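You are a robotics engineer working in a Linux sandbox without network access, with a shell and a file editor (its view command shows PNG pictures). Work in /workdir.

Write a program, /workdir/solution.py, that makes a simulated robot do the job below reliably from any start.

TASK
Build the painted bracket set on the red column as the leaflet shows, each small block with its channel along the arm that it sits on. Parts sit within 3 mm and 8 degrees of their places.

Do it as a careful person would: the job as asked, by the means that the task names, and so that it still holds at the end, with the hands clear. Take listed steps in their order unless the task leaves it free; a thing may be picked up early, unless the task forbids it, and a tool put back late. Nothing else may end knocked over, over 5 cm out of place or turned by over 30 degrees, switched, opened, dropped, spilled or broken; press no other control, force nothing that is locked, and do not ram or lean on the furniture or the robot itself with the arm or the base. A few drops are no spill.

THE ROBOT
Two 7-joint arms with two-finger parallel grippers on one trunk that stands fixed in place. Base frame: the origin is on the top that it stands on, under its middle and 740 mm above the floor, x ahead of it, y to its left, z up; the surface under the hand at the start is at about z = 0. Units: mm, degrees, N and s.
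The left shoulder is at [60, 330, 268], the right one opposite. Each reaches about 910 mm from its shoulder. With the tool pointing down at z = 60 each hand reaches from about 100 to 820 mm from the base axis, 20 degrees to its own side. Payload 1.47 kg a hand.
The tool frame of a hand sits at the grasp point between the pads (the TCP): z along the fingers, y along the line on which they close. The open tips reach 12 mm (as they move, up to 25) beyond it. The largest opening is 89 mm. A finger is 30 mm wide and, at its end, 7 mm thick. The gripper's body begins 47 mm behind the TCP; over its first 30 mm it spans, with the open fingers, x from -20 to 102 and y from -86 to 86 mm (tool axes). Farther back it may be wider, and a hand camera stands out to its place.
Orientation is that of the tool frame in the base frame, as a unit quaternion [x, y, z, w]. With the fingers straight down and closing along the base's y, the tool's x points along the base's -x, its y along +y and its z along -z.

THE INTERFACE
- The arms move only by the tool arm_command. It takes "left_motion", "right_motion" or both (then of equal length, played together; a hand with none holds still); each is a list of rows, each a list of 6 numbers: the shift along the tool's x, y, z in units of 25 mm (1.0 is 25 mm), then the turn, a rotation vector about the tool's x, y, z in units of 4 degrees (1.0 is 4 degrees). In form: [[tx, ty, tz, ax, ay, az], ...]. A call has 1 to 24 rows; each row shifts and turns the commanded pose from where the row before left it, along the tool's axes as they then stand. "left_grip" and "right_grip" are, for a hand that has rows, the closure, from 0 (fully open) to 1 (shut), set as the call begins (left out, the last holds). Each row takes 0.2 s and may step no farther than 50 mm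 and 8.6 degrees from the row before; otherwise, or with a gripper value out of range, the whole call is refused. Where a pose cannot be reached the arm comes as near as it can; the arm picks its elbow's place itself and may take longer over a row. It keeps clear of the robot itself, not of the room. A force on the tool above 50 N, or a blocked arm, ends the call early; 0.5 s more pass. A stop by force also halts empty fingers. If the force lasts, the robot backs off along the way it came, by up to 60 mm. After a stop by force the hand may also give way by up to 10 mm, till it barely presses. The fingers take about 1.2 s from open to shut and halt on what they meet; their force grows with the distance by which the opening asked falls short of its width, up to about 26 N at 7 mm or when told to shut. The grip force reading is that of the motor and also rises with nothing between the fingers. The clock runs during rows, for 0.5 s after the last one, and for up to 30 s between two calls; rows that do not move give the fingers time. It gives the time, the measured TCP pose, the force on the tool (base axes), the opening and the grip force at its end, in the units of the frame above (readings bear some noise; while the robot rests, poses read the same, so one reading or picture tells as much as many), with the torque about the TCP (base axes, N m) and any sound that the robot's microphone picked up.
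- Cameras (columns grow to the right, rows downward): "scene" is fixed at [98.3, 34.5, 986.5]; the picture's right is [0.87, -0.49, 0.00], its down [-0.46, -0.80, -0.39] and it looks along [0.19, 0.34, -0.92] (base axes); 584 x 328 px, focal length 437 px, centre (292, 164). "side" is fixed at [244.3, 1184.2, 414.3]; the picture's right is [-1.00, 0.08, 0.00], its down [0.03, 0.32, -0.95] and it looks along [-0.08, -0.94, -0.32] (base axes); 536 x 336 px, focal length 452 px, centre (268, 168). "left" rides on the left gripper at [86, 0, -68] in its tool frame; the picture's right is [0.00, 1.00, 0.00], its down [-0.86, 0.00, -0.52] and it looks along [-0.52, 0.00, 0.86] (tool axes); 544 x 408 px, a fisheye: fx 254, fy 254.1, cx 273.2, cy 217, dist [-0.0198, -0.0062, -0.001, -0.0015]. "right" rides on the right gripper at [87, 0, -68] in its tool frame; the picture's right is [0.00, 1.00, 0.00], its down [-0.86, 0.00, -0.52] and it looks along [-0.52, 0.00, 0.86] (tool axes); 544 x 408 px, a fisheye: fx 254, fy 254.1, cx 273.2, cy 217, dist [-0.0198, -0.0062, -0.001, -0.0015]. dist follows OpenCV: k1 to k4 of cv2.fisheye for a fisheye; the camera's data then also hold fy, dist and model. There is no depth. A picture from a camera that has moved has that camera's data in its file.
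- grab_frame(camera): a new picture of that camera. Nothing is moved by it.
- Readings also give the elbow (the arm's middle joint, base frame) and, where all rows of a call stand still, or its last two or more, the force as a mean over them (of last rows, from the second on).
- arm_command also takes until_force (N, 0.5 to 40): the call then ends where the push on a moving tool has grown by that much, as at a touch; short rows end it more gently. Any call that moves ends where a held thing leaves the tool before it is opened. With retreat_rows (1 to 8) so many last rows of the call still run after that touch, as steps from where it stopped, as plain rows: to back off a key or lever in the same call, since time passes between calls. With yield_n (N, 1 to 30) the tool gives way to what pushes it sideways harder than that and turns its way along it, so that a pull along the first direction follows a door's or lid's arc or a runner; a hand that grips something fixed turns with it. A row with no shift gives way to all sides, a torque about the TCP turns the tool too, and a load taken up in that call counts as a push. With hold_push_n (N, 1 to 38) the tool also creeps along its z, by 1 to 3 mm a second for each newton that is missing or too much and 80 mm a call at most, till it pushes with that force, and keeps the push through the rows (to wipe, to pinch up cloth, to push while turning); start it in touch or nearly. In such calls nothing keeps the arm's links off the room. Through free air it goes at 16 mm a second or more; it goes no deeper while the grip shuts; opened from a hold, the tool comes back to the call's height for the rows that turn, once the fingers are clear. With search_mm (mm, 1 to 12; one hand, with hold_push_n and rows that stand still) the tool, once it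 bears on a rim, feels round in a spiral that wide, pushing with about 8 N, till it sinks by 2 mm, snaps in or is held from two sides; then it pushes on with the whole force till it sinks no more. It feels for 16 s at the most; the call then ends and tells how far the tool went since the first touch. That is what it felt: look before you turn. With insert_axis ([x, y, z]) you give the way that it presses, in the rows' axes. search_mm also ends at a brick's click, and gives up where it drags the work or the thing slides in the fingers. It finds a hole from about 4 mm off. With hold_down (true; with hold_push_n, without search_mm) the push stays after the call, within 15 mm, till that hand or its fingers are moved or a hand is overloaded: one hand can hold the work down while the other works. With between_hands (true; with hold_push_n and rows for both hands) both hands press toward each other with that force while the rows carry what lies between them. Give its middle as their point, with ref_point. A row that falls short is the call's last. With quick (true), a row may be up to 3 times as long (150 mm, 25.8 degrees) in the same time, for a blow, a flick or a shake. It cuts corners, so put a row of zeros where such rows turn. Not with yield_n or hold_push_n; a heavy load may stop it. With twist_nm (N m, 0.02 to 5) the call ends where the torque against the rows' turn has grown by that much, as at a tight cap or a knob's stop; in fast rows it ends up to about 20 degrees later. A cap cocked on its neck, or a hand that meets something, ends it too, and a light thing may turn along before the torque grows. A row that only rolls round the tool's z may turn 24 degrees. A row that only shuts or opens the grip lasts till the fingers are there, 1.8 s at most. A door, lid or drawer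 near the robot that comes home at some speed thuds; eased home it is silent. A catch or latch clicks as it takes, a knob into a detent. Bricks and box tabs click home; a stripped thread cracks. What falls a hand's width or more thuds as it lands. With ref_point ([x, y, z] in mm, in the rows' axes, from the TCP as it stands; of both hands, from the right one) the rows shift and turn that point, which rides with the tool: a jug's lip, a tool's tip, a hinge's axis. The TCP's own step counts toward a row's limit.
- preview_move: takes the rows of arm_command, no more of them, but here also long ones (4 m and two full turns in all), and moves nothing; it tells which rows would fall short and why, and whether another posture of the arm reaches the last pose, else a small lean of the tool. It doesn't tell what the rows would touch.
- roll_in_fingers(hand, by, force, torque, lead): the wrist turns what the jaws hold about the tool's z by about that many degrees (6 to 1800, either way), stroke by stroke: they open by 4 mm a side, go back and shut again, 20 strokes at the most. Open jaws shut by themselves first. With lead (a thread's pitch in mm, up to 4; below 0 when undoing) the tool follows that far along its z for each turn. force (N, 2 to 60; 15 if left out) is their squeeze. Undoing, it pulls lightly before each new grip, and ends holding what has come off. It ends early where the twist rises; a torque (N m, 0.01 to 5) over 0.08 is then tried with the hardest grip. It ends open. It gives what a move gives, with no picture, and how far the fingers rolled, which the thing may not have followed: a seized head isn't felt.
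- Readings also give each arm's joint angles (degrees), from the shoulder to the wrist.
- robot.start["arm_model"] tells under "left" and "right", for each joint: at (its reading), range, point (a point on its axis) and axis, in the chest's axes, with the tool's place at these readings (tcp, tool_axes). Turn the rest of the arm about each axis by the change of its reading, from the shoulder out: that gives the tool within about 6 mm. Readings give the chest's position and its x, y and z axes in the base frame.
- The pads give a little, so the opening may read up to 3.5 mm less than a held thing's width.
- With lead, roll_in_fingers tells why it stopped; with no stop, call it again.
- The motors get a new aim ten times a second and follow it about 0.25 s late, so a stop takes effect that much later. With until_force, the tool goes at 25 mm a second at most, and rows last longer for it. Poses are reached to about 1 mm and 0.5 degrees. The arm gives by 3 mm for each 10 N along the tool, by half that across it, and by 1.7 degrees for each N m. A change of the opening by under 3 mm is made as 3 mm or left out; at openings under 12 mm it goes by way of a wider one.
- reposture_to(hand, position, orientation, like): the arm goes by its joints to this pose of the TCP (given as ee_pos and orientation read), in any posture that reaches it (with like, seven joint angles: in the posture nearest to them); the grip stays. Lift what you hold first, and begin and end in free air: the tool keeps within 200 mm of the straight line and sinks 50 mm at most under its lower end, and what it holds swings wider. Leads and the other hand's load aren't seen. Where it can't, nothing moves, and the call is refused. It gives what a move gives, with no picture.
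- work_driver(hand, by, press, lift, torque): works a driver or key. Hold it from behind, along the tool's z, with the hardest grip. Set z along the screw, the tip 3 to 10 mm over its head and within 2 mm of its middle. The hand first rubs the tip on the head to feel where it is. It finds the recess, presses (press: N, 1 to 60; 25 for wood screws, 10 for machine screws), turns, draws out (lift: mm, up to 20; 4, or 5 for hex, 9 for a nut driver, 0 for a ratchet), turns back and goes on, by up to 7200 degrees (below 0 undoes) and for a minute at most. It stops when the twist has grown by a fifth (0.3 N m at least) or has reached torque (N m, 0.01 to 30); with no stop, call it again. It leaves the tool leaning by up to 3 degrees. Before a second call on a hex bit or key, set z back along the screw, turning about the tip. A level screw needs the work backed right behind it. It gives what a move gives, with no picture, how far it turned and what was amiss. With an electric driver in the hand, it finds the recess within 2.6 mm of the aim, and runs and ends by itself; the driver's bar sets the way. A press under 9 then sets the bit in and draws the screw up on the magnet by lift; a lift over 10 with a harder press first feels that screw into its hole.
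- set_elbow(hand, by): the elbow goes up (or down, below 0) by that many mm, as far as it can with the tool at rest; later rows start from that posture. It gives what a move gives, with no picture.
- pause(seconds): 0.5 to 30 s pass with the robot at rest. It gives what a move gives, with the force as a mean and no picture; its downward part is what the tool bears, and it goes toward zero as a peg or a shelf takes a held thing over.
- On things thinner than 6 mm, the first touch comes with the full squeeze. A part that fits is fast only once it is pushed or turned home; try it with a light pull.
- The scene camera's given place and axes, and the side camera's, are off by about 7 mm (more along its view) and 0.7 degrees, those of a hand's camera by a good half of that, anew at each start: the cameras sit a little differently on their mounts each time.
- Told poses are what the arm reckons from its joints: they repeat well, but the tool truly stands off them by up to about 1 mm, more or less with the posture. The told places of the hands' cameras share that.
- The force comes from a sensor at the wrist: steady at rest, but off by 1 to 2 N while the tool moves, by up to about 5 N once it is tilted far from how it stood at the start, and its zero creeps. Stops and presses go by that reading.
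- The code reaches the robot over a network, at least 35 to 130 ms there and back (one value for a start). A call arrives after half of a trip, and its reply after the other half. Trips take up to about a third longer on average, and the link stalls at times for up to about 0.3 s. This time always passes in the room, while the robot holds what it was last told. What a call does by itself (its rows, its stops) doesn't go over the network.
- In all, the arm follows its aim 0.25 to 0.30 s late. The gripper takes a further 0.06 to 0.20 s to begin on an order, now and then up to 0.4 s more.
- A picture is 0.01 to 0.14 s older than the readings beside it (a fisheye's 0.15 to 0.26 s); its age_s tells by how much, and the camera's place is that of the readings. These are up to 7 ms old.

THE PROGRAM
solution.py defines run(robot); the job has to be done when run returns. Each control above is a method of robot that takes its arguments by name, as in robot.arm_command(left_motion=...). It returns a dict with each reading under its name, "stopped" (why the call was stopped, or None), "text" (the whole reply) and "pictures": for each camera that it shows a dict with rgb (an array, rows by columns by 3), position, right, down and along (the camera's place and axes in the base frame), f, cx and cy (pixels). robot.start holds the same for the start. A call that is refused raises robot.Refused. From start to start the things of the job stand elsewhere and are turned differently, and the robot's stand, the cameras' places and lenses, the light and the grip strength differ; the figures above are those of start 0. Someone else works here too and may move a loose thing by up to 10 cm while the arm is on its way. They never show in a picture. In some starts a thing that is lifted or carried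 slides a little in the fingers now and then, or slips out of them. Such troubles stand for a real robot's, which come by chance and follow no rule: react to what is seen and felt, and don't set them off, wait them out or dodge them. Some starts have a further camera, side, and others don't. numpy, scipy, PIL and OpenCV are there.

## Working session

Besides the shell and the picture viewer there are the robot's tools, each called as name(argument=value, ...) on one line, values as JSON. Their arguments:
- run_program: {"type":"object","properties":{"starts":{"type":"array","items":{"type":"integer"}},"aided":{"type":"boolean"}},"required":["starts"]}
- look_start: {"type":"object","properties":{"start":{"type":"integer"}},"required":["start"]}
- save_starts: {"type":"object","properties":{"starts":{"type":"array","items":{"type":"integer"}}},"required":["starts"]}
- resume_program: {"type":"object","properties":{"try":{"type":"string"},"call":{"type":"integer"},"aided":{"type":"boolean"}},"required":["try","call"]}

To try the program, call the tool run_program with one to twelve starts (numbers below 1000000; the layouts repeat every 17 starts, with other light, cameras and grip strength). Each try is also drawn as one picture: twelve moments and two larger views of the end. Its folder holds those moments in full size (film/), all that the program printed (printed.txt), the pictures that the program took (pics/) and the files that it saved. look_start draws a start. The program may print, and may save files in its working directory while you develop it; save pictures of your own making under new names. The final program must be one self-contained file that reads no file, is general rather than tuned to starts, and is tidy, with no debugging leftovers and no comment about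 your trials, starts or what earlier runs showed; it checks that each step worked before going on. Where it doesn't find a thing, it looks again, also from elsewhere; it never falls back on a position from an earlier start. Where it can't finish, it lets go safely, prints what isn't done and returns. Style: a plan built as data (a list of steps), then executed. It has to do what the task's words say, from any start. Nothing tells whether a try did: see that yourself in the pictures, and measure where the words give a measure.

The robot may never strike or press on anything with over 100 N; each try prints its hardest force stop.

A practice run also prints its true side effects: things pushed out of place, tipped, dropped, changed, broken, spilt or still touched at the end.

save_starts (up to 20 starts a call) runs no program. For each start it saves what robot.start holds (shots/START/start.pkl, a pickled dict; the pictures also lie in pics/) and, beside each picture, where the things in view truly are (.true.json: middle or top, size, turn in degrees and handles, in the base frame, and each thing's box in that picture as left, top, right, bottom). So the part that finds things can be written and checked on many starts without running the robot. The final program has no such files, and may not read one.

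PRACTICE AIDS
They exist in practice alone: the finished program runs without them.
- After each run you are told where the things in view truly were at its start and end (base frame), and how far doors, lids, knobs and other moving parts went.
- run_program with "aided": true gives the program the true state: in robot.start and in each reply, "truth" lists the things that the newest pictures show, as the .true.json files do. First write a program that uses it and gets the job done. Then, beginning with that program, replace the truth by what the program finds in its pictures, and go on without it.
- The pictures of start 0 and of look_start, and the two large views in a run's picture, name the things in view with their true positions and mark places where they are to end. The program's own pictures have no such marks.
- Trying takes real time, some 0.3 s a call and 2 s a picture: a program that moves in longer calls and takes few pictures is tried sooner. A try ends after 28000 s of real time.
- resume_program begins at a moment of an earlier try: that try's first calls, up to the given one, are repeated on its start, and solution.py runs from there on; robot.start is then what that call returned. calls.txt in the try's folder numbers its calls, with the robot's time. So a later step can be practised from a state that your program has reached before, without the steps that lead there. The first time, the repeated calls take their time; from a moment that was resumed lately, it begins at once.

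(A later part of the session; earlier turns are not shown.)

```bash
cd /workdir && cat src/e_job.py
```

```text
# ---------------------------------------------------------------- keeping track of things

# Where each hand looks from: distance and bearing from its shoulder, and the camera's side.
LOOKOUTS = [(400, 65, -100), (400, 25, 100), (540, 15, 0), (420, -15, -100), (560, -30, 0), (400, -50, 100)]
MORE_LOOKOUTS = [(320, -60, -60), (540, -50, 110), (300, -10, 30), (560, -5, -110), (300, 35, -40), (520, 50, 110)]
PLAY = np.array([0.2, 0.2, 0.5, 0, 0, 0.3])


def nearest(poses, pose):
    return min(poses, key=lambda other: norm(difference(other, pose)))


class Scout:
    """Moves the arms over the table and keeps the scene in line with what their cameras show."""

    def __init__(self, robot):
        readings = dict(robot.start)
        self.arms = [Arm(robot, name, readings) for name in ('left', 'right')]
        self.scene = Scene(self.arms)

    def travel(self, arm, goal):
        """Brings a hand to the goal on a clear way, once the other one is at rest."""
        scene, other = self.scene, self.scene.other(arm)
        if other.space is other.resting_space and norm(difference(other.aim, other.rest)) > 10 and goal is not arm.rest:
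            self.travel(other, other.rest)
        change = difference(goal, arm.aim)
        if norm(change[:3]) > 120 or norm(change[3:]) > 25 or any(
                scene.passing_risk(arm, pose, 1) == math.inf for pose in line(arm.aim, goal, 20)):
            vias = scene.route(arm, goal, arm.opening, scene.load(arm))
            if vias is None and scene.way_up(arm, goal, 380, arm.opening, scene.load(arm))[1] is not None:
                self.untwist(arm)
                vias = scene.route(arm, goal, arm.opening, scene.load(arm))
            if vias is None:
                raise Trouble(f'the {arm.name} arm has no clear way')
            arm.move(vias[0])
            for via in vias[1:]:
                arm.swing(via)
        arm.move(goal, 25)

    def untwist(self, arm):
        """Feels its way up out of a posture from which no clear way is known, and takes a plain one there."""
        note('untwist', arm.name, arm.chain.polar(arm.aim))  #D
        arm.play(line(arm.aim, self.scene.way_out(arm), 10), until_force=6)
        distance, bearing, height, _, _, roll = arm.chain.polar(arm.aim)
        plain = [np.clip(distance, 320, 480), np.clip(bearing, -70, 70), 380, 0, 0, np.clip(roll, -90, 90)]
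        if height > 300:
            arm.swing(arm.chain.from_polar(plain))

    def pictures(self, arm, pose, directions=(180,)):
        """Pictures from beside the pose, about in these directions from the camera's side, and from the pose."""
        heading, stands = yaw_of(pose @ turn(x=180)), []
        for direction in directions:
            sides = [shift(*place(turn(z=heading + direction + change), (60, 0, height))) @ pose
                     for height in (5, 40) for change in (0, -45, 45, -90, 90, 180)]
            risks = [self.scene.passing_risk(arm, side, 6) + 0.2 * rank for rank, side in enumerate(sides)]
            if min(risks) < math.inf:
                stands.append(sides[np.argmin(risks)])
        views = []
        for stand in stands + [pose]:
            self.travel(arm, stand)
            views.append(arm.look())
        return views

    def survey(self, lookouts):
        """Pictures of the whole table by both hands."""
        views = []
        for arm, (distance, bearing, roll) in itertools.product(self.arms, lookouts):
            with suppress(Trouble):
                self.travel(arm, arm.chain.from_polar([distance, bearing * arm.side, 340, 0, 0, roll * arm.side]))
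                views.append(arm.look())
        return views

    def look_around(self, point, height, arm=None):
        """Pictures from over the point, with the camera on different sides."""
        arm = arm or min(self.arms, key=lambda arm: abs(arm.chain.polar(shift(*point))[0] - 400))
        distance, bearing = arm.chain.polar(shift(*point))[:2]
        views = []
        for roll in (-110, 0, 110):
            for up, out in itertools.product((0, 50, 100, 150, 220), (0, -90, 90)):
                pose = arm.chain.from_polar([np.clip(distance + out, 250, 600), bearing, height + up, 0, 0, roll])
                if self.scene.passing_risk(arm, pose, 25) < 1:
                    with suppress(Trouble):
                        self.travel(arm, pose)
                        views.append(arm.look())
                    break
        return views

    def prepare(self):
        """Finds the column and the parts, maps the free room and calibrates the hand cameras."""
        scene, views = self.scene, []
        for arm in self.arms:
            arm.move(raised(arm.aim, max(0, 350 - arm.aim[2, 3])))
            self.travel(arm, arm.rest)
        for lookouts in (LOOKOUTS, MORE_LOOKOUTS):
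            views += self.survey(lookouts)
            calibrate([Part(shape, lying(shape, spot)) for shape in KIT for spot in spots(views, shape, TABLE, 700)],
                      views, (10, 8, 6, 4, 3, 2))
            for column in discover(COLUMN, 1, views, [], TABLE, 750):
                column.pose = nearest(alike(COLUMN, column.pose), shift(*column.pose[:3, 3]) @ ACROSS)
                scene.built, scene.loose = {'column': column}, []
                for shape in KIT:
                    scene.loose += discover(shape, self.missing(shape), views, scene.parts, column.middle, 520)
            if scene.built and not any(map(self.missing, KIT)):
                break
        if not scene.built:
            raise Trouble('the column is not in sight')
        scene.map_room(views)
        for arm in self.arms[::-1]:
            views += self.look_around(scene.column.middle, 190, arm)
        agreement = calibrate(scene.parts, views, (3, 2, 1.5, 1.5))
        self.update(views, scene.parts)
        self.find_missing(views, scene.column.middle, None)
        note('prepare', agreement, [arm.mount for arm in self.arms], len(scene.loose), len(views))  #D
        scene.map_room(views)

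    def missing(self, shape):
        return sum(step.shape is shape for step in PLAN) - sum(part.shape is shape for part in self.scene.parts)

    def goal_of(self, step):
        """Where the step's part fits into its guides, drawn toward its true place as far as the play allows."""
        guides = [(self.scene.built[name], PLACES[name]) for name in step.guides]
        planned = np.vstack([place(pose, part.shape.corners) for part, pose in guides])
        actual = np.vstack([place(part.pose, part.shape.corners) for part, _ in guides])
        a, b = ((points - points.mean(0))[:, :2] @ (1, 1j) for points in (planned, actual))
        frame = shift(*actual.mean(0)) @ turn(z=np.angle(np.vdot(a, b), deg=True)) @ shift(*-planned.mean(0))
        goal = frame @ step.place
        return nudged(goal, difference(self.scene.column.pose @ step.place, goal).clip(-PLAY, PLAY))

    def sits(self, part, step):
        """Whether the part is at the place of that step."""
        error = difference(nearest(alike(part.shape, part.pose), self.goal_of(step)), self.goal_of(step))
        return part.shape is step.shape and norm(error[:3]) < 2.5 and norm(error[3:]) < 6

    def confirm(self, part, views):
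        """Fits a loose part anew. Tells whether the views show it about where it was."""
        doubt = ON_TABLE if part.standing else (3, 3, 2, 3, 3, 3)
        agreement, fitted = best_fit(part.shape, [part.pose], views, self.scene.besides(part), doubt, COARSE)
        note('confirm', part.shape.name, agreement, fitted and difference(fitted.pose, part.pose))  #D
        if agreement > SURE:
            part.pose = fitted.pose
        return agreement > SURE

    def showing(self, part, views):
        """The nearest views in which little of the part is hidden."""
        corners, others = place(part.pose, part.shape.corners), self.scene.besides(part)
        clear = [view for view in views if view.shows(corners, others).mean() > 0.6]
        return nearest_views(clear, part.middle, 4)

    def update(self, views, parts):
        """Fits those of the parts anew that are loose, and forgets the ones that are no longer there."""
        scene = self.scene
        for part in [part for part in parts if part in scene.loose and part.holder is None]:
            showing = self.showing(part, views)
            if showing and not self.confirm(part, showing) and painted_share(part, showing, scene.parts) < 0.7:
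                scene.loose.remove(part)

    def verify(self, step, views):
        """Measures a built part and forgets it if it is gone or off its place. Tells whether it is there."""
        scene, part, goal = self.scene, self.scene.built[step.name], self.goal_of(step)
        others, rim = scene.besides(part), step.fitting.rim
        fitted = Part(part.shape, part.pose)
        agreement, = fit([([fitted], (1, 1, 1, 1, 1, 1))], views, others, (3, 2, 1.5, 1.5))
        first = agreement  #D
        if agreement < 0.75:
            poses = [raised(goal, height) @ turn(y=pitch) for height in (0, rim / 2, rim) for pitch in (0, -8, 8)]
            rival, twin = best_fit(part.shape, poses, views, others, (3, 3, 3, 5, 5, 4), COARSE)
            if rival > max(agreement + 0.1, SURE):
                agreement, fitted = rival, twin
        note('after', step.name, first, agreement, painted_share(fitted, views, others), difference(fitted.pose, goal), 'to column', difference(inverse(scene.column.pose @ step.place) @ fitted.pose, np.eye(4)))  #D
        if agreement > 0.4 and self.sits(fitted, step) and painted_share(fitted, views, others) > 0.7:
            part.pose = fitted.pose
        else:
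            del scene.built[step.name]
        return step.name in scene.built

    def inspect(self, views):
        """Verifies what is built from the top down, as far as it takes to find parts in their places."""
        built = self.scene.built
        for step in reversed(PLAN):
            if step.name in built and not any(step.name in upper.guides for upper in PLAN if upper.name in built):
                showing = self.showing(built[step.name], views)
                if showing:
                    self.verify(step, showing)

    def follow_column(self, views):
        """Fits the column, with what is built on it, anew. Tells whether the views show it about where it was."""
        built = list(self.scene.built.values())
        fitted = [Part(part.shape, part.pose) for part in built]
        agreement, = fit([(fitted, (3, 3, 1, 0.05, 0.05, 2))], views, self.scene.loose)
        note('column', agreement, difference(fitted[0].pose, built[0].pose))  #D
        if agreement > SURE:
            for part, twin in zip(built, fitted):
                part.pose = twin.pose
        return agreement > SURE

    def find_column(self):
        """Looks for the column, which may have been moved with all that is built on it. Returns the views."""
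        scene = self.scene
        views = self.look_around(scene.column.middle, 310)
        for lookouts in ((), LOOKOUTS):
            views += self.survey(lookouts)
            if self.follow_column(nearest_views(views, scene.column.middle, 3)):
                return views
            for found in discover(COLUMN, 1, views, [], scene.column.middle, 200):
                change = nearest(alike(COLUMN, found.pose), scene.column.pose) @ inverse(scene.column.pose)
                for part in scene.built.values():
                    part.pose = change @ part.pose
                self.follow_column(nearest_views(views, scene.column.middle, 3))
                return views
        raise Trouble('the column is not in sight')

    def adopt(self, part):
        """Counts a part that was found as built, if it sits in a place that is due, or else as loose."""
        scene = self.scene
        for step in PLAN:
            if step.name not in scene.built and set(step.guides) <= set(scene.built) and self.sits(part, step):
                part.pose = nearest(alike(part.shape, part.pose), self.goal_of(step))
                scene.built[step.name] = part
                return
        scene.loose.append(part)

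    def find_missing(self, views, point, room, barren=()):
        """Takes a close look at each lump of stray paint, high ones and those near the point first."""
        scene = self.scene
        lumps = [lump for colour in HUES if any(self.missing(shape) for shape in KIT if shape.colour == colour)
                 for lump in clouds(views, colour, scene.parts, room, scene.column.middle, 600, 6.0)
                 if all(norm(lump.middle - middle) > 15 for middle in barren)]
        for lump in sorted(lumps, key=lambda lump: norm(lump.middle[:2] - point[:2]) - 3 * lump.top):
            barren = [*barren, lump.middle]
            views = views + self.look_around(lump.middle, lump.top + 50)
            close = nearest_views(views, lump.middle, 6)
            finer = clouds(close, lump.colour, scene.parts, room, lump.middle, 130, 4.0)
            lump = min([other for other in finer if norm(other.middle - lump.middle) < 45] or [lump],
                       key=lambda other: norm(other.middle - lump.middle))
            shapes = [shape for shape in KIT if shape.colour == lump.colour and self.missing(shape)]
            agreement, part = any_pose(shapes, lump, close, scene.parts)
            note('lump', lump.colour, lump.middle, lump.top, agreement, part and (part.shape.name, part.middle, lean_of(part.pose), part.foot, part.standing))  #D
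            note_near(self.arms[0], lump.middle)  #D
            if agreement > 0.6:
                self.adopt(part)
                self.find_missing(views, point, room, barren[:-1])
                return

    def search(self, point, whole=True):
        """Looks round the point and over the column, and then farther till the place of each part is known."""
        views = self.look_around(point, 310)
        if whole:
            views += self.find_column()
            self.inspect(views)
        for lookouts in ((), LOOKOUTS, MORE_LOOKOUTS):
            views += self.survey(lookouts)
            self.update(views, self.scene.parts)
            self.find_missing(views, point, None if lookouts is MORE_LOOKOUTS else self.scene.room)
            if not any(map(self.missing, KIT)):
                break
        note_all(self.arms[0], self.scene)  #D


# ---------------------------------------------------------------- building

# Where a part is tried when it does not go in at once: toward the camera and across.
FEELERS = [[(0, 0), (-1.2, 0), (1.2, 0), (0, 1.1), (0, -1.1)],
           [(0, 0), (-2.4, 0), (2.4, 0), (-1.2, 1.1), (-1.2, -1.1), (1.2, 1.1), (1.2, -1.1), (-3.6, 0), (3.6, 0)]]


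class Builder(Scout):
    """Carries out the steps of the plan."""

    def __init__(self, robot):
        super().__init__(robot)
        self.arm, self.grip, self.weighed = self.arms[0], None, set()

    def sight(self, part):
        """Brings the open hand over a part, and makes sure of its place and of what lies round it."""
        scene = self.scene
        for _ in range(3):
            expected = part.pose
            views = self.pictures(self.arm, backed(part.pose @ self.grip.hold, 40))
            if not self.confirm(part, views):
                scene.loose.remove(part)
                raise Trouble(f'the {part.shape.name} is no longer in its place')
            if norm(difference(part.pose, expected)) < 8:
                break
        known = len(scene.loose)
        self.update(views, [other for other in scene.besides(part) if norm(other.middle - part.middle) < 170])
        if len(scene.loose) < known:
            raise Trouble(f'something near the {part.shape.name} is no longer in its place')

    def grasp(self, choice):
        """Closes the fingers on the chosen part."""
        scene, part, arm, grip = self.scene, choice.part, choice.arm, choice.grip
        self.arm, self.grip = arm, grip
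        scene.failures.append(part.pose @ grip.hold)
        arm.grip(grip.opening)
        self.sight(part)
        pose = part.pose @ grip.hold
        if scene.work_risk(arm, pose, grip.opening, [part]) == math.inf:
            raise Trouble(f'the {part.shape.name} cannot be gripped that way')
        arm.move(backed(pose, 30), 10)
        arm.go(line(arm.aim, pose, 5) + [pose], until_force=10)
        arm.grip(0)
        note('gripped', arm.opening, difference(arm.pose, pose))  #D
        if not self.holding():
            raise Trouble(f'the fingers did not close on the {part.shape.name}')
        scene.failures.pop()
        meant = inverse(grip.hold)
        part.pose = nudged(meant, difference(inverse(arm.pose) @ part.pose, meant) * BETWEEN_PADS)
        part.holder = arm

    def holding(self):
        return abs(self.arm.opening - self.grip.width) < 4

    def take(self, choice):
        """Grips the chosen part and lifts it."""
        rise = 8 if choice.part.foot < 100 else 40
        self.grasp(choice)
        self.arm.move(raised(self.arm.aim, rise), 4)
        self.arm.move(backed(self.arm.aim, 37), 13)

    def hand_over(self):
        """Passes the held part to the other hand, which can set it down nearer to upright."""
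        scene, giver, grip, part = self.scene, self.arm, self.grip, self.scene.load(self.arm)
        choice, held = scene.meeting(giver, grip), part.pose
        note('meeting', choice.cost, choice.part.middle, giver.chain.polar(choice.part.pose @ grip.hold), choice.arm.chain.polar(choice.part.pose @ choice.grip.hold))  #D
        scene.failures.append(choice.part.pose @ grip.hold)
        self.travel(giver, choice.part.pose @ inverse(held))
        scene.failures.pop()
        part.pose, part.holder = giver.pose @ held, None
        with giver.staying(), suppress(Trouble):
            self.grasp(choice._replace(part=part))
        if part.holder is None:
            note('handover failed')  #D
            self.arm, self.grip, part.pose, part.holder = giver, grip, held, giver
            scene.loose = [part, *(other for other in scene.loose if other is not part)]
        leaver = scene.other(self.arm)
        with self.arm.staying():
            leaver.grip(45)
            leaver.move(backed(leaver.aim, 70), 10)
            self.travel(leaver, leaver.rest)

    def check_hold(self, views):
        """Fits the held part anew, as it may have slid or turned between the pads."""
        part = self.scene.load(self.arm)
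        others = self.scene.besides(part)
        best = Part(part.shape, part.pose, self.arm)
        agreement, = fit([([best], (2, 0.7, 0.1, 0.3, 0.1, 0.4))], views, others)
        first, steady = agreement, best  #D
        needed = agreement + 0.15
        for x, z, pitch in itertools.product((0, -4, 4, -9, 9, -14, 14), (0, 4), (0, -7, 7)) if needed < 1 else ():
            slid = Part(part.shape, shift(x, 0, z + 20) @ turn(y=pitch) @ shift(z=-20) @ part.pose, self.arm)
            rival, = fit([([slid], (4, 0.4, 3, 0.2, 5, 0.3))], views, others, COARSE[1:])
            if rival > max(needed, agreement):
                agreement, best = rival, slid
        note('hold', first, agreement, 'steady' if best is steady else 'SLID', difference(best.pose, part.pose))  #D
        if agreement < SURE or not self.holding():
            raise Trouble(f'the {part.shape.name} does not sit in the fingers as it should')
        part.pose, self.grip = best.pose, self.grip._replace(hold=inverse(best.pose))
        note_held(self.arm, part)  #D

    def let_go(self):
        arm, part = self.arm, self.scene.load(self.arm)
        part.pose, part.holder = arm.pose @ part.pose, None
        arm.grip(self.grip.width + OPEN_TO_LEAVE)
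        arm.move(backed(arm.aim, 10), 5)
        arm.move(backed(arm.aim, 35), 12)

    def set_down(self, rest):
        """Sets the held part on the table in that pose. One that is left to tip over is no longer known."""
        arm, part = self.arm, self.scene.load(self.arm)
        pose = rest @ inverse(part.pose)
        self.travel(arm, raised(backed(pose, 30), 20))
        arm.move(raised(pose, 16), 10)
        arm.rise_to(pose[2, 3] - 6, 2, until_force=5)
        self.let_go()
        part.pose = rest
        if not part.standing:
            self.scene.loose.remove(part)

    def line_up(self, step):
        """Brings the held part over its place and measures both by sight. Returns the part's goal."""
        scene, arm, part = self.scene, self.arm, self.scene.load(self.arm)
        for _ in range(3):
            risk, goal = scene.best_hold(arm, alike(part.shape, self.goal_of(step)), self.grip)
            if risk == math.inf:
                break
            above = raised(goal @ inverse(part.pose), step.fitting.rim + 25)
            views = self.pictures(arm, above, (180,) if part.shape.colour == 'gold' else (135, -135))
            self.check_hold(views)
            if not self.follow_column(views):
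                self.find_column()
                continue
            guides = [([scene.built[name]], (0.6, 0.6, 0.3, 0.1, 0.1, 1)) for name in step.guides]
            agreement = fit(guides, views, scene.parts, (2, 1.5, 1.5))
            note('guides', agreement)  #D
            goal = nearest(alike(part.shape, self.goal_of(step)), goal)
            if scene.best_hold(arm, [raised(goal, 1)], self.grip)[0] < math.inf:
                return goal
        raise Trouble(f'the {step.name} cannot be lined up with its place')

    def lower(self, fitting, goal, feelers):
        """Lowers the held part by feel, at and around its goal. Tells whether it went in."""
        arm, (rim, ledge, slack, push) = self.arm, fitting
        pose = goal @ inverse(self.scene.load(arm).pose)
        heading, seat = turn(z=yaw_of(pose @ turn(x=180))), pose[2, 3]
        arm.go(line(arm.aim, raised(pose, rim + 5), 4), until_force=6)
        for along, across in feelers:
            arm.settle(shift(*place(heading, (along, across, rim + 3))) @ pose)
            bears = arm.feel_down(seat + ledge + 2.5, seat - 5, push)
            note('down', (along, across), difference(arm.pose, pose), arm.readings[arm.name + '_force'], bears)  #D
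            if not self.holding():
                raise Trouble('the part slipped out of the fingers')
            if bears and arm.pose[2, 3] < seat + slack:
                arm.move(raised(arm.aim, 1.2))
                return True
            arm.rise_to(seat + rim + 4, 3)
            if not bears:
                break
        arm.move(raised(pose, rim + 25), 6)
        return False

    def seat(self, step):
        """Fits the held part into its place, lets go and checks that it sits there."""
        scene, arm, part = self.scene, self.arm, self.scene.load(self.arm)
        if not any(self.lower(step.fitting, self.line_up(step), feelers) for feelers in FEELERS):
            raise Trouble(f'the {step.name} does not go in')
        self.let_go()
        scene.loose.remove(part)
        part.pose = nearest(alike(part.shape, part.pose), self.goal_of(step))
        scene.built[step.name] = part
        if not self.verify(step, self.pictures(arm, arm.aim)):
            raise Trouble(f'the {step.name} does not sit in its place')
        note_truth(arm, scene)  #D

    def put_aside(self):
        """Sets the held part down where it can still be reached when it is due."""
        with self.scene.foreseeing(self.scene.load(self.arm).shape) as goal:
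            rest = self.scene.clearing(self.arm, self.grip, goal)
        self.set_down(rest)

    def clear_up(self):
        """Brings each part that lies askew, or on what is built, back onto its foot on the table."""
        scene = self.scene
        for _ in range(TRIES):
            astray = sorted((part for part in scene.loose if not part.standing), key=lambda part: -part.middle[2])
            choice = scene.choose(astray, None)
            if not choice:
                return
            note('===== rescue', choice.part.shape.name, choice.arm.name, round(choice.cost, 1), choice.part.middle, lean_of(choice.part.pose), lean_of(choice.grip.rest), choice.arm.chain.polar(choice.part.pose @ choice.grip.hold))  #D
            self.take(choice)
            if choice.part.shape.colour != 'gold' and lean_of(self.grip.rest) > 45:
                self.hand_over()
            self.put_aside()
            self.search(choice.part.middle, whole=False)

    def make_room(self):
        """Moves aside each part that would be hard to reach once more is built."""
        scene = self.scene
        for part in [part for part in scene.loose if part not in self.weighed and part.standing]:
            with scene.foreseeing(part.shape) as goal:
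                later = scene.choose([part], goal)
            choice = scene.choose([part], goal, later.cost - 5.5 if later else math.inf)
            if choice:
                note('===== aside', part.shape.name, choice.arm.name, round(choice.cost, 1), later and later.cost, part.pose[:3, 3], choice.arm.chain.polar(part.pose @ choice.grip.hold))  #D
                self.take(choice)
                self.put_aside()
            self.weighed.add(part)

    def uncover(self, shape):
        """Moves aside a part that leaves the fingers no room at a loose one of that shape."""
        scene = self.scene
        wanted = [part for part in scene.loose if part.shape is shape]
        gaps = {other: min((other.gap(place(part.pose, shape.points)) for part in wanted if part is not other),
                           default=math.inf) for other in scene.loose}
        choice = scene.choose(sorted((other for other in gaps if gaps[other] < 40), key=gaps.get), None)
        if not choice:
            raise Trouble(f'no {shape.name} is within reach')
        note('===== uncover', choice.part.shape.name, choice.arm.name, round(choice.cost, 1), choice.part.middle)  #D
        self.take(choice)
        self.put_aside()

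    def carry_out(self, step):
        """Brings a part of the step's kind to its place, or to where it can be taken there."""
        scene, goal = self.scene, self.goal_of(step)
        candidates = sorted((part for part in scene.loose if part.shape is step.shape and part.standing),
                            key=lambda part: norm(part.middle[:2] - scene.column.middle[:2]))
        choice = scene.choose(candidates, goal)
        if not choice:
            self.uncover(step.shape)
            return
        note('=====', step.name, choice.arm.name, round(choice.cost, 1), choice.direct, choice.part.pose[:3, 3], choice.arm.chain.polar(choice.part.pose @ choice.grip.hold))  #D
        self.take(choice)
        if choice.direct:
            self.seat(step)
        else:
            self.set_down(scene.clearing(self.arm, self.grip, goal))

    def empty_hand(self):
        """Sets down what the hand still holds, opens it and draws it back."""
        arm, part = self.arm, self.scene.load(self.arm)
        if part:
            arm.grip(0)
            if self.holding():
                arm.move(raised(arm.aim, 10), 5)
                self.put_aside()
                return
            self.scene.loose.remove(part)
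        if self.grip:
            arm.grip(max(arm.opening, self.grip.opening))
            arm.play(line(arm.aim, backed(arm.aim, 30), 10))

    def undone(self, plan):
        return [step for step in plan if step.name not in self.scene.built]

    def execute(self, plan):
        """Works on the first step that is not done, till all are; after a setback it looks round first."""
        tries, setback = Counter(), False
        while self.undone(plan):
            due = self.undone(plan)[0].name
            tries[due] += 1
            if tries[due] > TRIES:
                raise Trouble(f'the {due} could not be set in its place')
            try:
                if setback:
                    point = self.arm.pose[:3, 3]
                    self.empty_hand()
                    self.search(point)
                setback = False
                self.clear_up()
                self.make_room()
                for step in self.undone(plan)[:1]:
                    self.carry_out(step)
                if not self.undone(plan):
                    self.inspect(self.find_column())
                    setback = True
            except Trouble as trouble:
                print(f'Setback at the {due}: {trouble}')
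                setback = True

    def stand_back(self):
        """Lets go of what is still held and brings both hands clear."""
        with suppress(Trouble):
            if self.scene.load(self.arm):
                self.empty_hand()
        for arm in self.arms:
            with suppress(Trouble):
                self.travel(arm, arm.rest)


def run(robot):
    builder = Builder(robot)
    try:
        builder.prepare()
        builder.execute(PLAN)
    except Trouble as trouble:
        print(f'Giving up: {trouble}')
    builder.stand_back()
    undone = [step.name for step in builder.undone(PLAN)]
    print(f'Not done: {", ".join(undone)}' if undone else 'The bracket set is built.')
```

```bash
cd /workdir && cat src/d_scene.py src/c_arm.py
```

```text
# ---------------------------------------------------------------- planning

# A grip: the tool's pose in the part's frame, the part's width between the pads, the opening to take it with,
# and the pose in which it can set the part down.
Grip = namedtuple('Grip', 'hold width opening cost rest')
Choice = namedtuple('Choice', 'cost part arm grip direct')

# For each shape: its width between the pads, and (offset toward the camera, height of the tips, cost).
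FINGER_PLACES = {
    CAP: (56, [(0, 10, 0)]),
    BLOCK: (30, [(0, 3.3, 0)]),
    SHORT_GREEN: (18, [(0, 16.5, 0), (28, 16.5, 1), (-28, 16.5, 1), (46, 8, 2), (-46, 8, 2)]),
    SHORT_BLUE: (18, [(28, 16.5, 0), (-28, 16.5, 0), (46, 8, 1.5), (-46, 8, 1.5)]),
    LONG_GREEN: (18, [(0, 14, 0), (28, 23, 1), (60, 18, 3), (-60, 18, 3)]),
    LONG_BLUE: (18, [(28, 23, 0), (60, 18, 3), (-60, 18, 3)]),
}
TILTS = (0, -12, 12, -20, 20, -25, 25, -30, 30, -35, 35, 45)
OPEN_TO_TAKE, OPEN_TO_LEAVE = 20, 10
RELAY_COST = 6
BETWEEN_PADS = np.array([1, 0, 1, 0, 1, 0])


@lru_cache
def upright_grips(shape):
    """The ways to hold a part from above."""
    width, places = FINGER_PLACES[shape]
    ways = []
    for (along, height, cost), yaw, tilt in itertools.product(places, range(0, 360, 90 if width > 20 else 180), TILTS):
        rise = 15.5 * math.sin(math.radians(abs(tilt)))
        hold = turn(z=yaw) @ shift(-along, 0, height + rise) @ backed(FINGERS_DOWN @ turn(y=tilt), finger_reach(width))
        if height + 2 * rise < shape.high[2] + 5:
            ways.append(Grip(hold, width, width + OPEN_TO_TAKE, cost + abs(tilt) / 10, np.eye(4)))
    return ways


@lru_cache
def all_round_grips(shape):
    """The ways to hold a part from any side. The nearer to upright one can set it down, the cheaper it is."""
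    if shape.colour == 'gold':
        tilts = range(-180, 180, 15)
        pinches = [(shift(z=0.7 * shape.high[2]) @ turn(z=yaw), FINGER_PLACES[shape][0]) for yaw in range(0, 360, 90)]
    else:
        tilts, (near, far) = (0, -20, 20, 35), (25, 42) if shape.high[0] < 80 else (56, 60)
        pinches = [(shift(end * along, 0, shape.high[2] - 19.5) @ turn(x=roll) @ turn(z=yaw), width)
                   for roll, width, along in ((0, 18, far), (90, 26, near), (-90, 26, near), (180, 18, near))
                   for end in (-1, 1) for yaw in (0, 180)]
    ways = []
    for (pinch, width), tilt, depth, room in itertools.product(pinches, tilts, (5, 0), (OPEN_TO_TAKE, OPEN_TO_LEAVE)):
        hold = pinch @ backed(FINGERS_DOWN @ turn(y=tilt), finger_reach(width) - depth)
        rest = turn(*rotation_of(FINGERS_DOWN @ turn(y=np.clip(tilt, -30, 45)) @ inverse(hold)))
        rest = turn(z=-yaw_of(rest)) @ rest
        cost = lean_of(rest) / 10 + (5 - depth) / 4 + (OPEN_TO_TAKE - room) / 6
        ways.append(Grip(hold, width, width + room, cost, raised(rest, -Part(shape, rest).foot)))
    return ways


def grips(part):
    """The ways to take a part as it lies, cheapest first."""
    if part.standing:
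        ways = upright_grips(part.shape)
    else:
        slants = [(grip, 180 - lean_of(part.pose @ grip.hold)) for grip in all_round_grips(part.shape)]
        ways = [grip._replace(cost=grip.cost + slant / 25) for grip, slant in slants if slant < 62]
    return sorted(ways, key=lambda grip: grip.cost)


def alike(shape, pose):
    """The poses in which the shape looks the same as in this one."""
    return [pose @ turn(z=yaw) for yaw in range(0, 360, shape.period)]


class Scene:
    """What is known of the table, and which ways the arms can take over it."""

    def __init__(self, arms):
        self.arms, self.room = arms, Room()
        self.loose, self.built, self.foreseen = [], {}, []
        self.outline = None
        self.failures = []

    @property
    def parts(self):
        return self.loose + list(self.built.values())

    @property
    def column(self):
        return self.built['column']

    def besides(self, part):
        return [other for other in self.parts if other is not part]

    def other(self, arm):
        return self.arms[arm is self.arms[0]]

    def load(self, arm):
        return next((part for part in self.loose if part.holder is arm), None)

    @contextmanager
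    def foreseeing(self, shape):
        """Counts all as built that comes before the last part of that shape. Gives that part's place."""
        last = max(i for i, step in enumerate(PLAN) if step.shape is shape)
        self.foreseen = [Part(step.shape, self.column.pose @ step.place)
                         for step in PLAN[:last] if step.name not in self.built]
        try:
            yield self.column.pose @ PLAN[last].place
        finally:
            self.foreseen = []

    def map_room(self, views):
        """Notes the room that the views show to be free, and the stretch of table that the kit lies on."""
        shoulders = [arm.chain.shoulder for arm in self.arms]
        stands = [beads(63, 6, shoulder * (1, 1, 0), shoulder) for shoulder in shoulders]
        self.room.carve(views, self.parts, np.vstack([POST[:6], *stands]))
        corners = [place(part.pose, part.shape.corners) for part in self.parts]
        self.outline = ConvexHull(np.vstack(corners + shoulders)[:, :2])

    def clearance(self, balls, spared=()):
        """How near the balls come to the table, its far edge or a part."""
        gap = (np.minimum(balls[:, 2], FAR_EDGE - balls[:, 0]) - balls[:, 3]).min()
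        for part in self.parts + self.foreseen:
            if part.holder is None and part not in spared:
                close = balls[norm(balls[:, :3] - part.middle) < part.shape.radius + balls[:, 3] + 5]
                if len(close):
                    gap = min(gap, part.gap(close[:, :3], close[:, 3]))
        return gap

    def risk(self, arm, joints, opening, spared=(), load=None, margin=0.0):
        """Infinite where the arm would touch the robot or a part; else it grows near them and near the unseen."""
        if joints is None:
            return math.inf
        tool, near, far = arm.chain.links(joints)
        fingers, body = (carried(tool, balls) for balls in gripper_balls(round(opening)))
        outer = np.r_[fingers, body]
        if load:
            points = place(tool @ load.pose, load.shape.points[::8])
            fingers = np.r_[fingers, np.c_[points, np.zeros(len(points))]]
        moving = np.r_[fingers, body, far]
        to_robot = min(gap_between(outer, near) - 28, gap_between(np.r_[fingers, body], near) - 10,
                       gap_between(moving, POST) - 14, gap_between(moving, self.other(arm).space))
        moving[:, 3] += margin + np.r_[np.full(len(fingers), 0.3), np.full(len(body) + len(far), 2.0)]
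        to_things = self.clearance(moving, spared)
        if min(to_robot, to_things) < 0:
            return math.inf
        return (max(0, 5 - self.room.gap(moving)) / 5 + max(0, 20 - arm.chain.margin(joints)) / 30
                + (max(0, 18 - to_robot) / 9) ** 2 + max(0, 2 - to_things) * 1.5
                + max(0, 65 - joints[3]) / 15 + max(0, 25 - joints[5]) / 8)

    def passing_risk(self, arm, pose, margin):
        """The risk of the pose for the hand as it is, with its load."""
        return self.risk(arm, arm.chain.posture(pose), arm.opening, (), self.load(arm), margin)

    def work_risk(self, arm, pose, opening, spared=()):
        """The risk of coming to the pose along the fingers."""
        risk = 0
        for distance in (0, 22, 45):
            if risk < math.inf:
                risk = max(risk, self.risk(arm, arm.chain.posture(backed(pose, distance)), opening, spared))
        return risk

    def best_hold(self, arm, poses, grip, spared=()):
        """Of these poses of a held part, the one that is safest to set it down in, with its risk."""
        return min(((self.work_risk(arm, pose @ grip.hold, grip.width + OPEN_TO_LEAVE, spared), pose)
                    for pose in poses), key=lambda entry: entry[0])

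    def mistrust(self, pose):
        """The added cost of a pose of the tool at which something has gone wrong before."""
        return sum(5 for failed in self.failures if norm(difference(pose, failed)) < 12)

    def choose(self, candidates, goal, limit=math.inf):
        """Which part to take, with which arm and how, to bring it to the goal, if any, or at least nearer."""
        best = Choice(limit, None, None, None, False)
        for rank, part in enumerate(candidates):
            for grip, arm in itertools.product(grips(part), self.arms):
                pose = part.pose @ grip.hold
                cost = grip.cost + 8 * rank + self.mistrust(pose)
                if cost < best.cost:
                    cost += self.work_risk(arm, pose, grip.opening, [part])
                if cost < best.cost:
                    onward = RELAY_COST
                    if goal is not None:
                        onward = grip.cost + self.best_hold(arm, alike(part.shape, goal), grip, [part])[0]
                    cost += min(onward, RELAY_COST)
                    if cost < best.cost:
                        cost += self.way_up(arm, backed(pose, 45), 300, grip.opening, None)[0]
                    if cost < best.cost:
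                        best = Choice(cost, part, arm, grip, onward < RELAY_COST)
        return best if best.part else None

    def meeting(self, giver, grip):
        """Where and how the other hand can take the held part by a grip that is a quarter turn nearer to upright."""
        taker, shape = self.other(giver), self.load(giver).shape
        best = Choice(math.inf, None, taker, None, False)
        for second in all_round_grips(shape):
            first_axis, second_axis = grip.hold[:3, 2], second.hold[:3, 2]
            if (abs(lean_of(grip.rest) - lean_of(second.rest) - 90) > 10 or grip.hold[0, 3] * second.hold[0, 3] > 0
                    or second.cost > lean_of(second.rest) / 10):
                continue
            level = turn(x=180 + math.degrees(math.atan2(*(first_axis + second_axis)[1:])))
            for z, x, y, yaw in itertools.product((150, 330), (300, 400, 500), (0, -120, 120), range(0, 360, 30)):
                pose, risk = shift(x, y, z) @ turn(z=yaw) @ level, z / 300
                if risk >= best.cost or (pose @ grip.hold)[1, 2] * giver.side > -0.4:
                    continue
                joints = giver.chain.posture(pose @ grip.hold)
                risk += self.risk(giver, joints, grip.width, (), self.load(giver), 20) + self.mistrust(pose @ grip.hold)
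                if risk < best.cost:
                    with giver.staying(joints):
                        risk += self.work_risk(taker, pose @ second.hold, second.opening)
                if risk < best.cost:
                    best = Choice(risk, Part(shape, pose), taker, second, False)
        if not best.part:
            raise Trouble(f'the hands cannot meet to turn the {shape.name}')
        return best

    def is_clear(self, points, margin):
        """Whether the points lie about on the kit's stretch of table, with that margin to everything."""
        balls, sides = np.c_[points, np.zeros(len(points))], self.outline.equations
        outside = points[:, :2] @ sides[:, :2].T + sides[:, 2]
        return (outside.max() < 50 - 2 * margin and outside.mean(0).max() < -10
                and self.room.gap(balls) > margin - 5 and gap_between(balls, POST) > 30
                and all(part.gap(points) > margin for part in self.parts if part.holder is None))

    def clearing(self, arm, grip, goal):
        """A free place on the table to set the held part down, from which it can be taken to the goal."""
        shape = self.load(arm).shape
        low, high = self.outline.min_bound, self.outline.max_bound
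        grid = np.array(list(itertools.product(*(np.arange(a, b, 25) for a, b in zip(low, high)), [0])))
        grid = grid[np.argsort(norm(grid - arm.pose[:3, 3]))]
        for limit, margin in ((1.5, 25), (RELAY_COST, 25), (RELAY_COST, 12), (math.inf, 12), (math.inf, 4)):
            for middle, yaw in itertools.product(grid, range(0, 360, 45 if margin > 20 else 30)):
                upright = shift(*middle) @ turn(z=yaw)
                rest = upright @ grip.rest
                if (self.is_clear(place(rest, shape.points[::8]), margin)
                        and self.best_hold(arm, [raised(rest, 5)], grip)[0] < limit
                        and (limit == math.inf or self.choose([Part(shape, upright)], goal, limit))):
                    return rest
        raise Trouble(f'there is no free place for the {shape.name}')

    def way_out(self, arm):
        """The pose high over the table to which the gripper has most room from where it is."""
        balls, rise = np.vstack(gripper_balls(round(arm.opening))), max(20, 380 - arm.aim[2, 3])
        tops = [shift(*arm.aim[:2, 2] * -slant, rise) @ arm.aim for slant in (0, 100, 200)]
        return max(tops, key=lambda top: min(20, *(self.clearance(carried(pose, balls)) for pose in line(arm.aim, top, 20))))

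    def way_up(self, arm, pose, height, opening, load):
        """The safest pose at that height that a straight way joins with this one, with its risk."""
        chain, best = arm.chain, (math.inf, None)
        above = raised(pose, height - pose[2, 3])
        distance, bearing = chain.polar(pose)[:2]
        outward = turn(z=bearing)[:3, 0] * (np.clip(distance, 280, 560) - distance)
        slant = pose[:3, 2] * (-150, -150, 0)
        offsets = [(0, 0, 0), outward, slant, (70, 0, 0), (150, 0, 0), (100, 120, 0), (100, -120, 0), (-100, 0, 0)]
        for extra, offset in enumerate(offsets):
            via = shift(*offset) @ above
            risk = 0.05 * extra + self.risk(arm, chain.posture(via), opening, (), load, 18)
            for step in line(pose, via, 20)[1:-1]:
                if risk < best[0]:
                    risk = max(risk, 0.3 * self.risk(arm, chain.posture(step), opening, (), load))
            if risk < best[0]:
                best = (risk, via)
        return best

    def route(self, arm, goal, opening, load=None):
        """The poses on a clear way to the goal, no higher than need be: up, and round the shoulder. None if none."""
        chain, best = arm.chain, (math.inf, None)
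        lowest = max(125, arm.aim[2, 3], goal[2, 3])
        for height in np.arange(lowest, max(lowest, 380) + 1, 35):
            detour = (height - lowest) / 200
            if detour >= best[0]:
                break
            risks, ends = zip(*(self.way_up(arm, end, height, opening, load) for end in (arm.aim, goal)))
            if max(risks) + detour >= best[0]:
                continue
            first, last = (chain.polar(end) for end in ends)
            count = math.ceil(max(2, abs(last[0] - first[0]) / 220, abs(last[1] - first[1]) / 60))
            for bulge in (0, 70, 140, -70):
                vias = [chain.from_polar(first + (last - first) * share + (bulge * (0 < share < 1), 0, 0, 0, 0, 0))
                        for share in np.linspace(0, 1, count + 1)]
                risk = detour + abs(bulge) / 500 + max(*risks, self.swing_risk(arm, vias, opening, load))
                if risk < best[0]:
                    best = (risk, vias)
                if risk < detour + max(risks) + 0.1:
                    break
        return best[1]

    def swing_risk(self, arm, vias, opening, load):
        """The risk of going through the poses joint by joint."""
        postures, risk = [arm.chain.posture(via) for via in vias], 0
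        if any(joints is None for joints in postures):
            return math.inf
        for first, last in zip(postures, postures[1:]):
            change = last - first
            for share in np.linspace(0, 1, 2 + int(np.abs(change).max() / 15 + np.abs(change[:4]).max() / 4)):
                if risk < math.inf:
                    risk = max(risk, self.risk(arm, first + change * share, opening, (), load, 18))
        return risk


# ---------------------------------------------------------------- the arms

class Trouble(Exception):
    """A step did not go as planned."""


class Chain:
    """An arm's kinematics, from the model that the robot tells."""

    def __init__(self, model, chest):
        self.at, self.limits = np.array(model['at']), np.array(model['range'])
        self.points = place(chest, model['point'])
        self.axes = np.array(model['axis']) @ chest[:3, :3].T
        self.axes /= norm(self.axes)[:, None]
        self.tool = shift(*place(chest, model['tcp']))
        self.tool[:3, :3] = Rotation.from_matrix(chest[:3, :3] @ np.array(model['tool_axes']).T).as_matrix()
        self.shoulder = self.points[0]
        self.sense = np.sign(self.axes[0, 2])

    def frames(self, joints):
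        """The tool's pose, and a point on each joint's axis with that axis."""
        moved, points, axes = np.eye(4), np.empty((7, 3)), np.empty((7, 3))
        for i, (point, axis) in enumerate(zip(self.points, self.axes)):
            points[i], axes[i] = moved[:3, :3] @ point + moved[:3, 3], moved[:3, :3] @ axis
            swing = turn(*axis * (joints[i] - self.at[i]))
            swing[:3, 3] = point - swing[:3, :3] @ point
            moved = moved @ swing
        return moved @ self.tool, points, axes

    def solve(self, pose, joints, locked=()):
        """The joint angles nearest to the given ones that reach the pose, or None."""
        joints, free = np.array(joints, float), [i for i in range(7) if i not in locked]
        for _ in range(25):
            tool, points, axes = self.frames(joints)
            error = difference(pose, tool) * (1, 1, 1, 4, 4, 4)
            if norm(error) < 0.5:
                return joints
            slopes = np.c_[np.radians(np.cross(axes, tool[:3, 3] - points)), 4 * axes][free].T
            step = slopes.T @ np.linalg.solve(slopes @ slopes.T + 1e-3 * np.eye(6), error)
            joints[free] += step / max(1, np.abs(step).max() / 20)
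        return None

    def margin(self, joints):
        """How far the joint nearest to an end of its range is from it."""
        return np.minimum(joints - self.limits[:, 0], self.limits[:, 1] - joints).min()

    def links(self, joints):
        """The tool's pose, and balls (x, y, z, radius) that fill the arm's near and far half."""
        tool, points, axes = self.frames(joints)
        shoulder, top, elbow, wrist, flange = points[[1, 2, 3, 5, 6]]
        at_shoulder, at_elbow, at_wrist = axes[[1, 3, 5]] * self.sense
        upper, fore = (top - shoulder) / 293, axes[4] * self.sense
        near = [beads(53, 1, shoulder * (1, 1, 0.15), shoulder * (1, 1, 0.22)),
                beads(43, 6, shoulder * (1, 1, 0.35), shoulder),
                beads(47, 3, shoulder, shoulder + 78 * at_shoulder, shoulder + 78 * at_shoulder + 110 * upper,
                      shoulder + 120 * upper),
                beads(48, 4, shoulder + 160 * upper, top)]
        far = [beads(48, 3, elbow, elbow - 75 * at_elbow, wrist - 280 * fore - 70 * at_elbow, wrist - 270 * fore),
               beads(46, 3, wrist - 230 * fore, wrist - 160 * fore),
               beads(38, 3, wrist - 140 * fore, wrist - 80 * fore - 60 * at_wrist, wrist - 60 * at_wrist),
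               beads(42, 3, wrist + 15 * at_wrist, flange - 110 * tool[:3, 2], flange)]
        return tool, np.vstack(near), np.vstack(far)

    def polar(self, pose):
        """Distance and bearing from the shoulder, height, lean (2) and roll: 0 with the camera outward."""
        x, y = pose[:2, 3] - self.shoulder[:2]
        bearing = math.degrees(math.atan2(y, x))
        axis = np.array([pose[2, 1], -pose[2, 0]])
        lean = axis / (norm(axis) + 1e-12) * math.degrees(math.atan2(norm(axis), -pose[2, 2]))
        level = turn(z=-bearing) @ pose @ turn(*lean)
        return np.array([math.hypot(x, y), bearing, pose[2, 3], *lean, math.degrees(math.atan2(level[1, 0], level[0, 0]))])

    def from_polar(self, values):
        distance, bearing, height, lean_x, lean_y, roll = values
        return (shift(*self.shoulder[:2], height) @ turn(z=bearing) @ shift(distance)
                @ turn(z=roll + 180) @ FINGERS_DOWN @ turn(-lean_x, -lean_y))

    def posture(self, pose):
        """The joint angles, elbow up, for the pose; None where they do not reach it."""
        distance, bearing, _, _, _, roll = self.polar(pose)
        home = np.array([bearing * self.sense, 0, 0, 125, 0, 55, -roll * self.sense])
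        joints = self.solve(pose, home, locked=(2,)) if distance < 850 else None
        return joints if joints is not None and self.margin(joints) > 2 and joints[3] > 35 and joints[5] > 8 else None


def line(start, goal, step=40):
    """A straight way in rows that the arm takes."""
    change = difference(goal, start)
    count = max(1, math.ceil(norm(change[:3]) / step), math.ceil(norm(change[3:]) / 8))
    return [nudged(start, change * (i + 1) / count) for i in range(count)]


class Arm:
    """One arm with its gripper and camera. Both arms share one record of the latest readings."""

    def __init__(self, robot, name, readings):
        self.robot, self.name, self.readings = robot, name, readings
        chest = shift(*readings['chest position'])
        chest[:3, :3] = Rotation.from_matrix(np.array(readings['chest axes']).T).as_matrix()
        self.chain = Chain(readings['arm_model'][name], chest)
        self.aim = self.pose
        self.mount = np.zeros(6)
        self.side = np.sign(self.chain.shoulder[1])
        self.rest = self.chain.from_polar([330, 85 * self.side, 350, 0, 0, 0])
        self.space = self.resting_space = self.space_of(self.chain.posture(self.rest), 89)

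    def space_of(self, joints, opening):
        """Balls that the other arm has to keep out of."""
        tool, near, far = self.chain.links(joints)
        hand = [carried(tool, balls) for balls in gripper_balls(round(opening))]
        return np.r_[near + (0, 0, 0, 30), np.vstack([far, *hand]) + (0, 0, 0, 20)]

    @contextmanager
    def staying(self, joints=None):
        """Keeps this arm in that posture, or where it is, instead of at rest while the other one works."""
        self.space = self.space_of(self.readings[f'{self.name}_joint angles'] if joints is None else joints, self.opening)
        try:
            yield
        finally:
            self.space = self.resting_space

    @property
    def pose(self):
        pose = shift(*self.readings[f'{self.name}_ee_pos'])
        pose[:3, :3] = Rotation.from_quat(self.readings[f'{self.name}_orientation']).as_matrix()
        return pose

    @property
    def opening(self):
        return self.readings[f'{self.name}_grip_width']

    @property
    def support(self):
        """The upward force on the tool."""
        return self.readings[f'{self.name}_force'][2]

    def order(self, control, **arguments):
        try:
            reply = getattr(self.robot, control)(**arguments)
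        except self.robot.Refused as refusal:
            raise Trouble(f'the {self.name} arm refused: {refusal}') from None
        self.readings.update(reply)
        return reply

    def rows(self, poses):
        steps = [inverse(a) @ b for a, b in zip([self.aim, *poses], poses)]
        return [np.r_[step[:3, 3] / 25, rotation_of(step) / 4].tolist() for step in steps]

    def play(self, poses, opening=None, **options):
        """Goes through the poses. Returns why it ended early, or None."""
        if opening is not None:
            options[f'{self.name}_grip'] = float(np.clip(1 - opening / 89, 0, 1))
        for first in range(0, len(poses), 24):
            batch = poses[first:first + 24]
            reply = self.order('arm_command', **{f'{self.name}_motion': self.rows(batch)}, **options)
            self.aim = batch[-1]
            error = difference(self.pose, self.aim)
            if reply['stopped'] or 'out of reach' in reply['text'] or norm(error[:3]) > 6:
                self.aim = self.pose
                return reply['stopped'] or 'out of reach'
        return None

    def go(self, poses, **options):
        reason = self.play(poses, **options)
        if reason:
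            raise Trouble(f'the {self.name} arm did not arrive: {reason}')

    def move(self, goal, step=40):
        self.go(line(self.aim, goal, step))

    def swing(self, goal):
        """Goes to the goal joint by joint, ending with the elbow up."""
        reply = self.order('reposture_to', hand=self.name, position=goal[:3, 3].tolist(),
                           orientation=Rotation.from_matrix(goal[:3, :3]).as_quat().tolist(),
                           like=self.chain.posture(goal).tolist())
        self.aim = self.pose if reply['stopped'] else goal
        if reply['stopped']:
            raise Trouble(f'the {self.name} arm did not arrive: {reply["stopped"]}')

    def grip(self, opening):
        self.play([self.aim], opening)

    def settle(self, goal):
        """Each move lands a little differently: hops till the tool stands close enough to the goal."""
        bias = np.zeros(6)
        for _ in range(4):
            aim = nudged(goal, -bias)
            self.go([*line(self.aim, raised(aim, 2), 10), aim, aim])
            error = difference(self.pose, goal)
            if norm(error[:2]) < 0.4 and abs(error[5]) < 0.3:
                return
            bias[[0, 1, 5]] += 0.6 * error[[0, 1, 5]]

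    def rise_to(self, height, step, **options):
        """Goes straight up or down to that height. Returns why it ended early, or None."""
        return self.play(line(self.aim, raised(self.aim, height - self.aim[2, 3]), step), **options)

    def feel_down(self, careful, lowest, push):
        """Sinks, step by step from the careful height on, till it bears with that force. Tells whether it does."""
        self.go([self.aim] * 4)
        free = self.support
        self.rise_to(careful, 2, until_force=6)
        self.go([self.aim] * 4)
        while self.support - free < push and self.aim[2, 3] > lowest:
            self.go([raised(self.aim, -1.5)] * 4)
        return self.support - free >= push

    def look(self):
        self.play([self.aim])
        return View(self.robot.grab_frame(camera=self.name)['pictures'][self.name], self)
```

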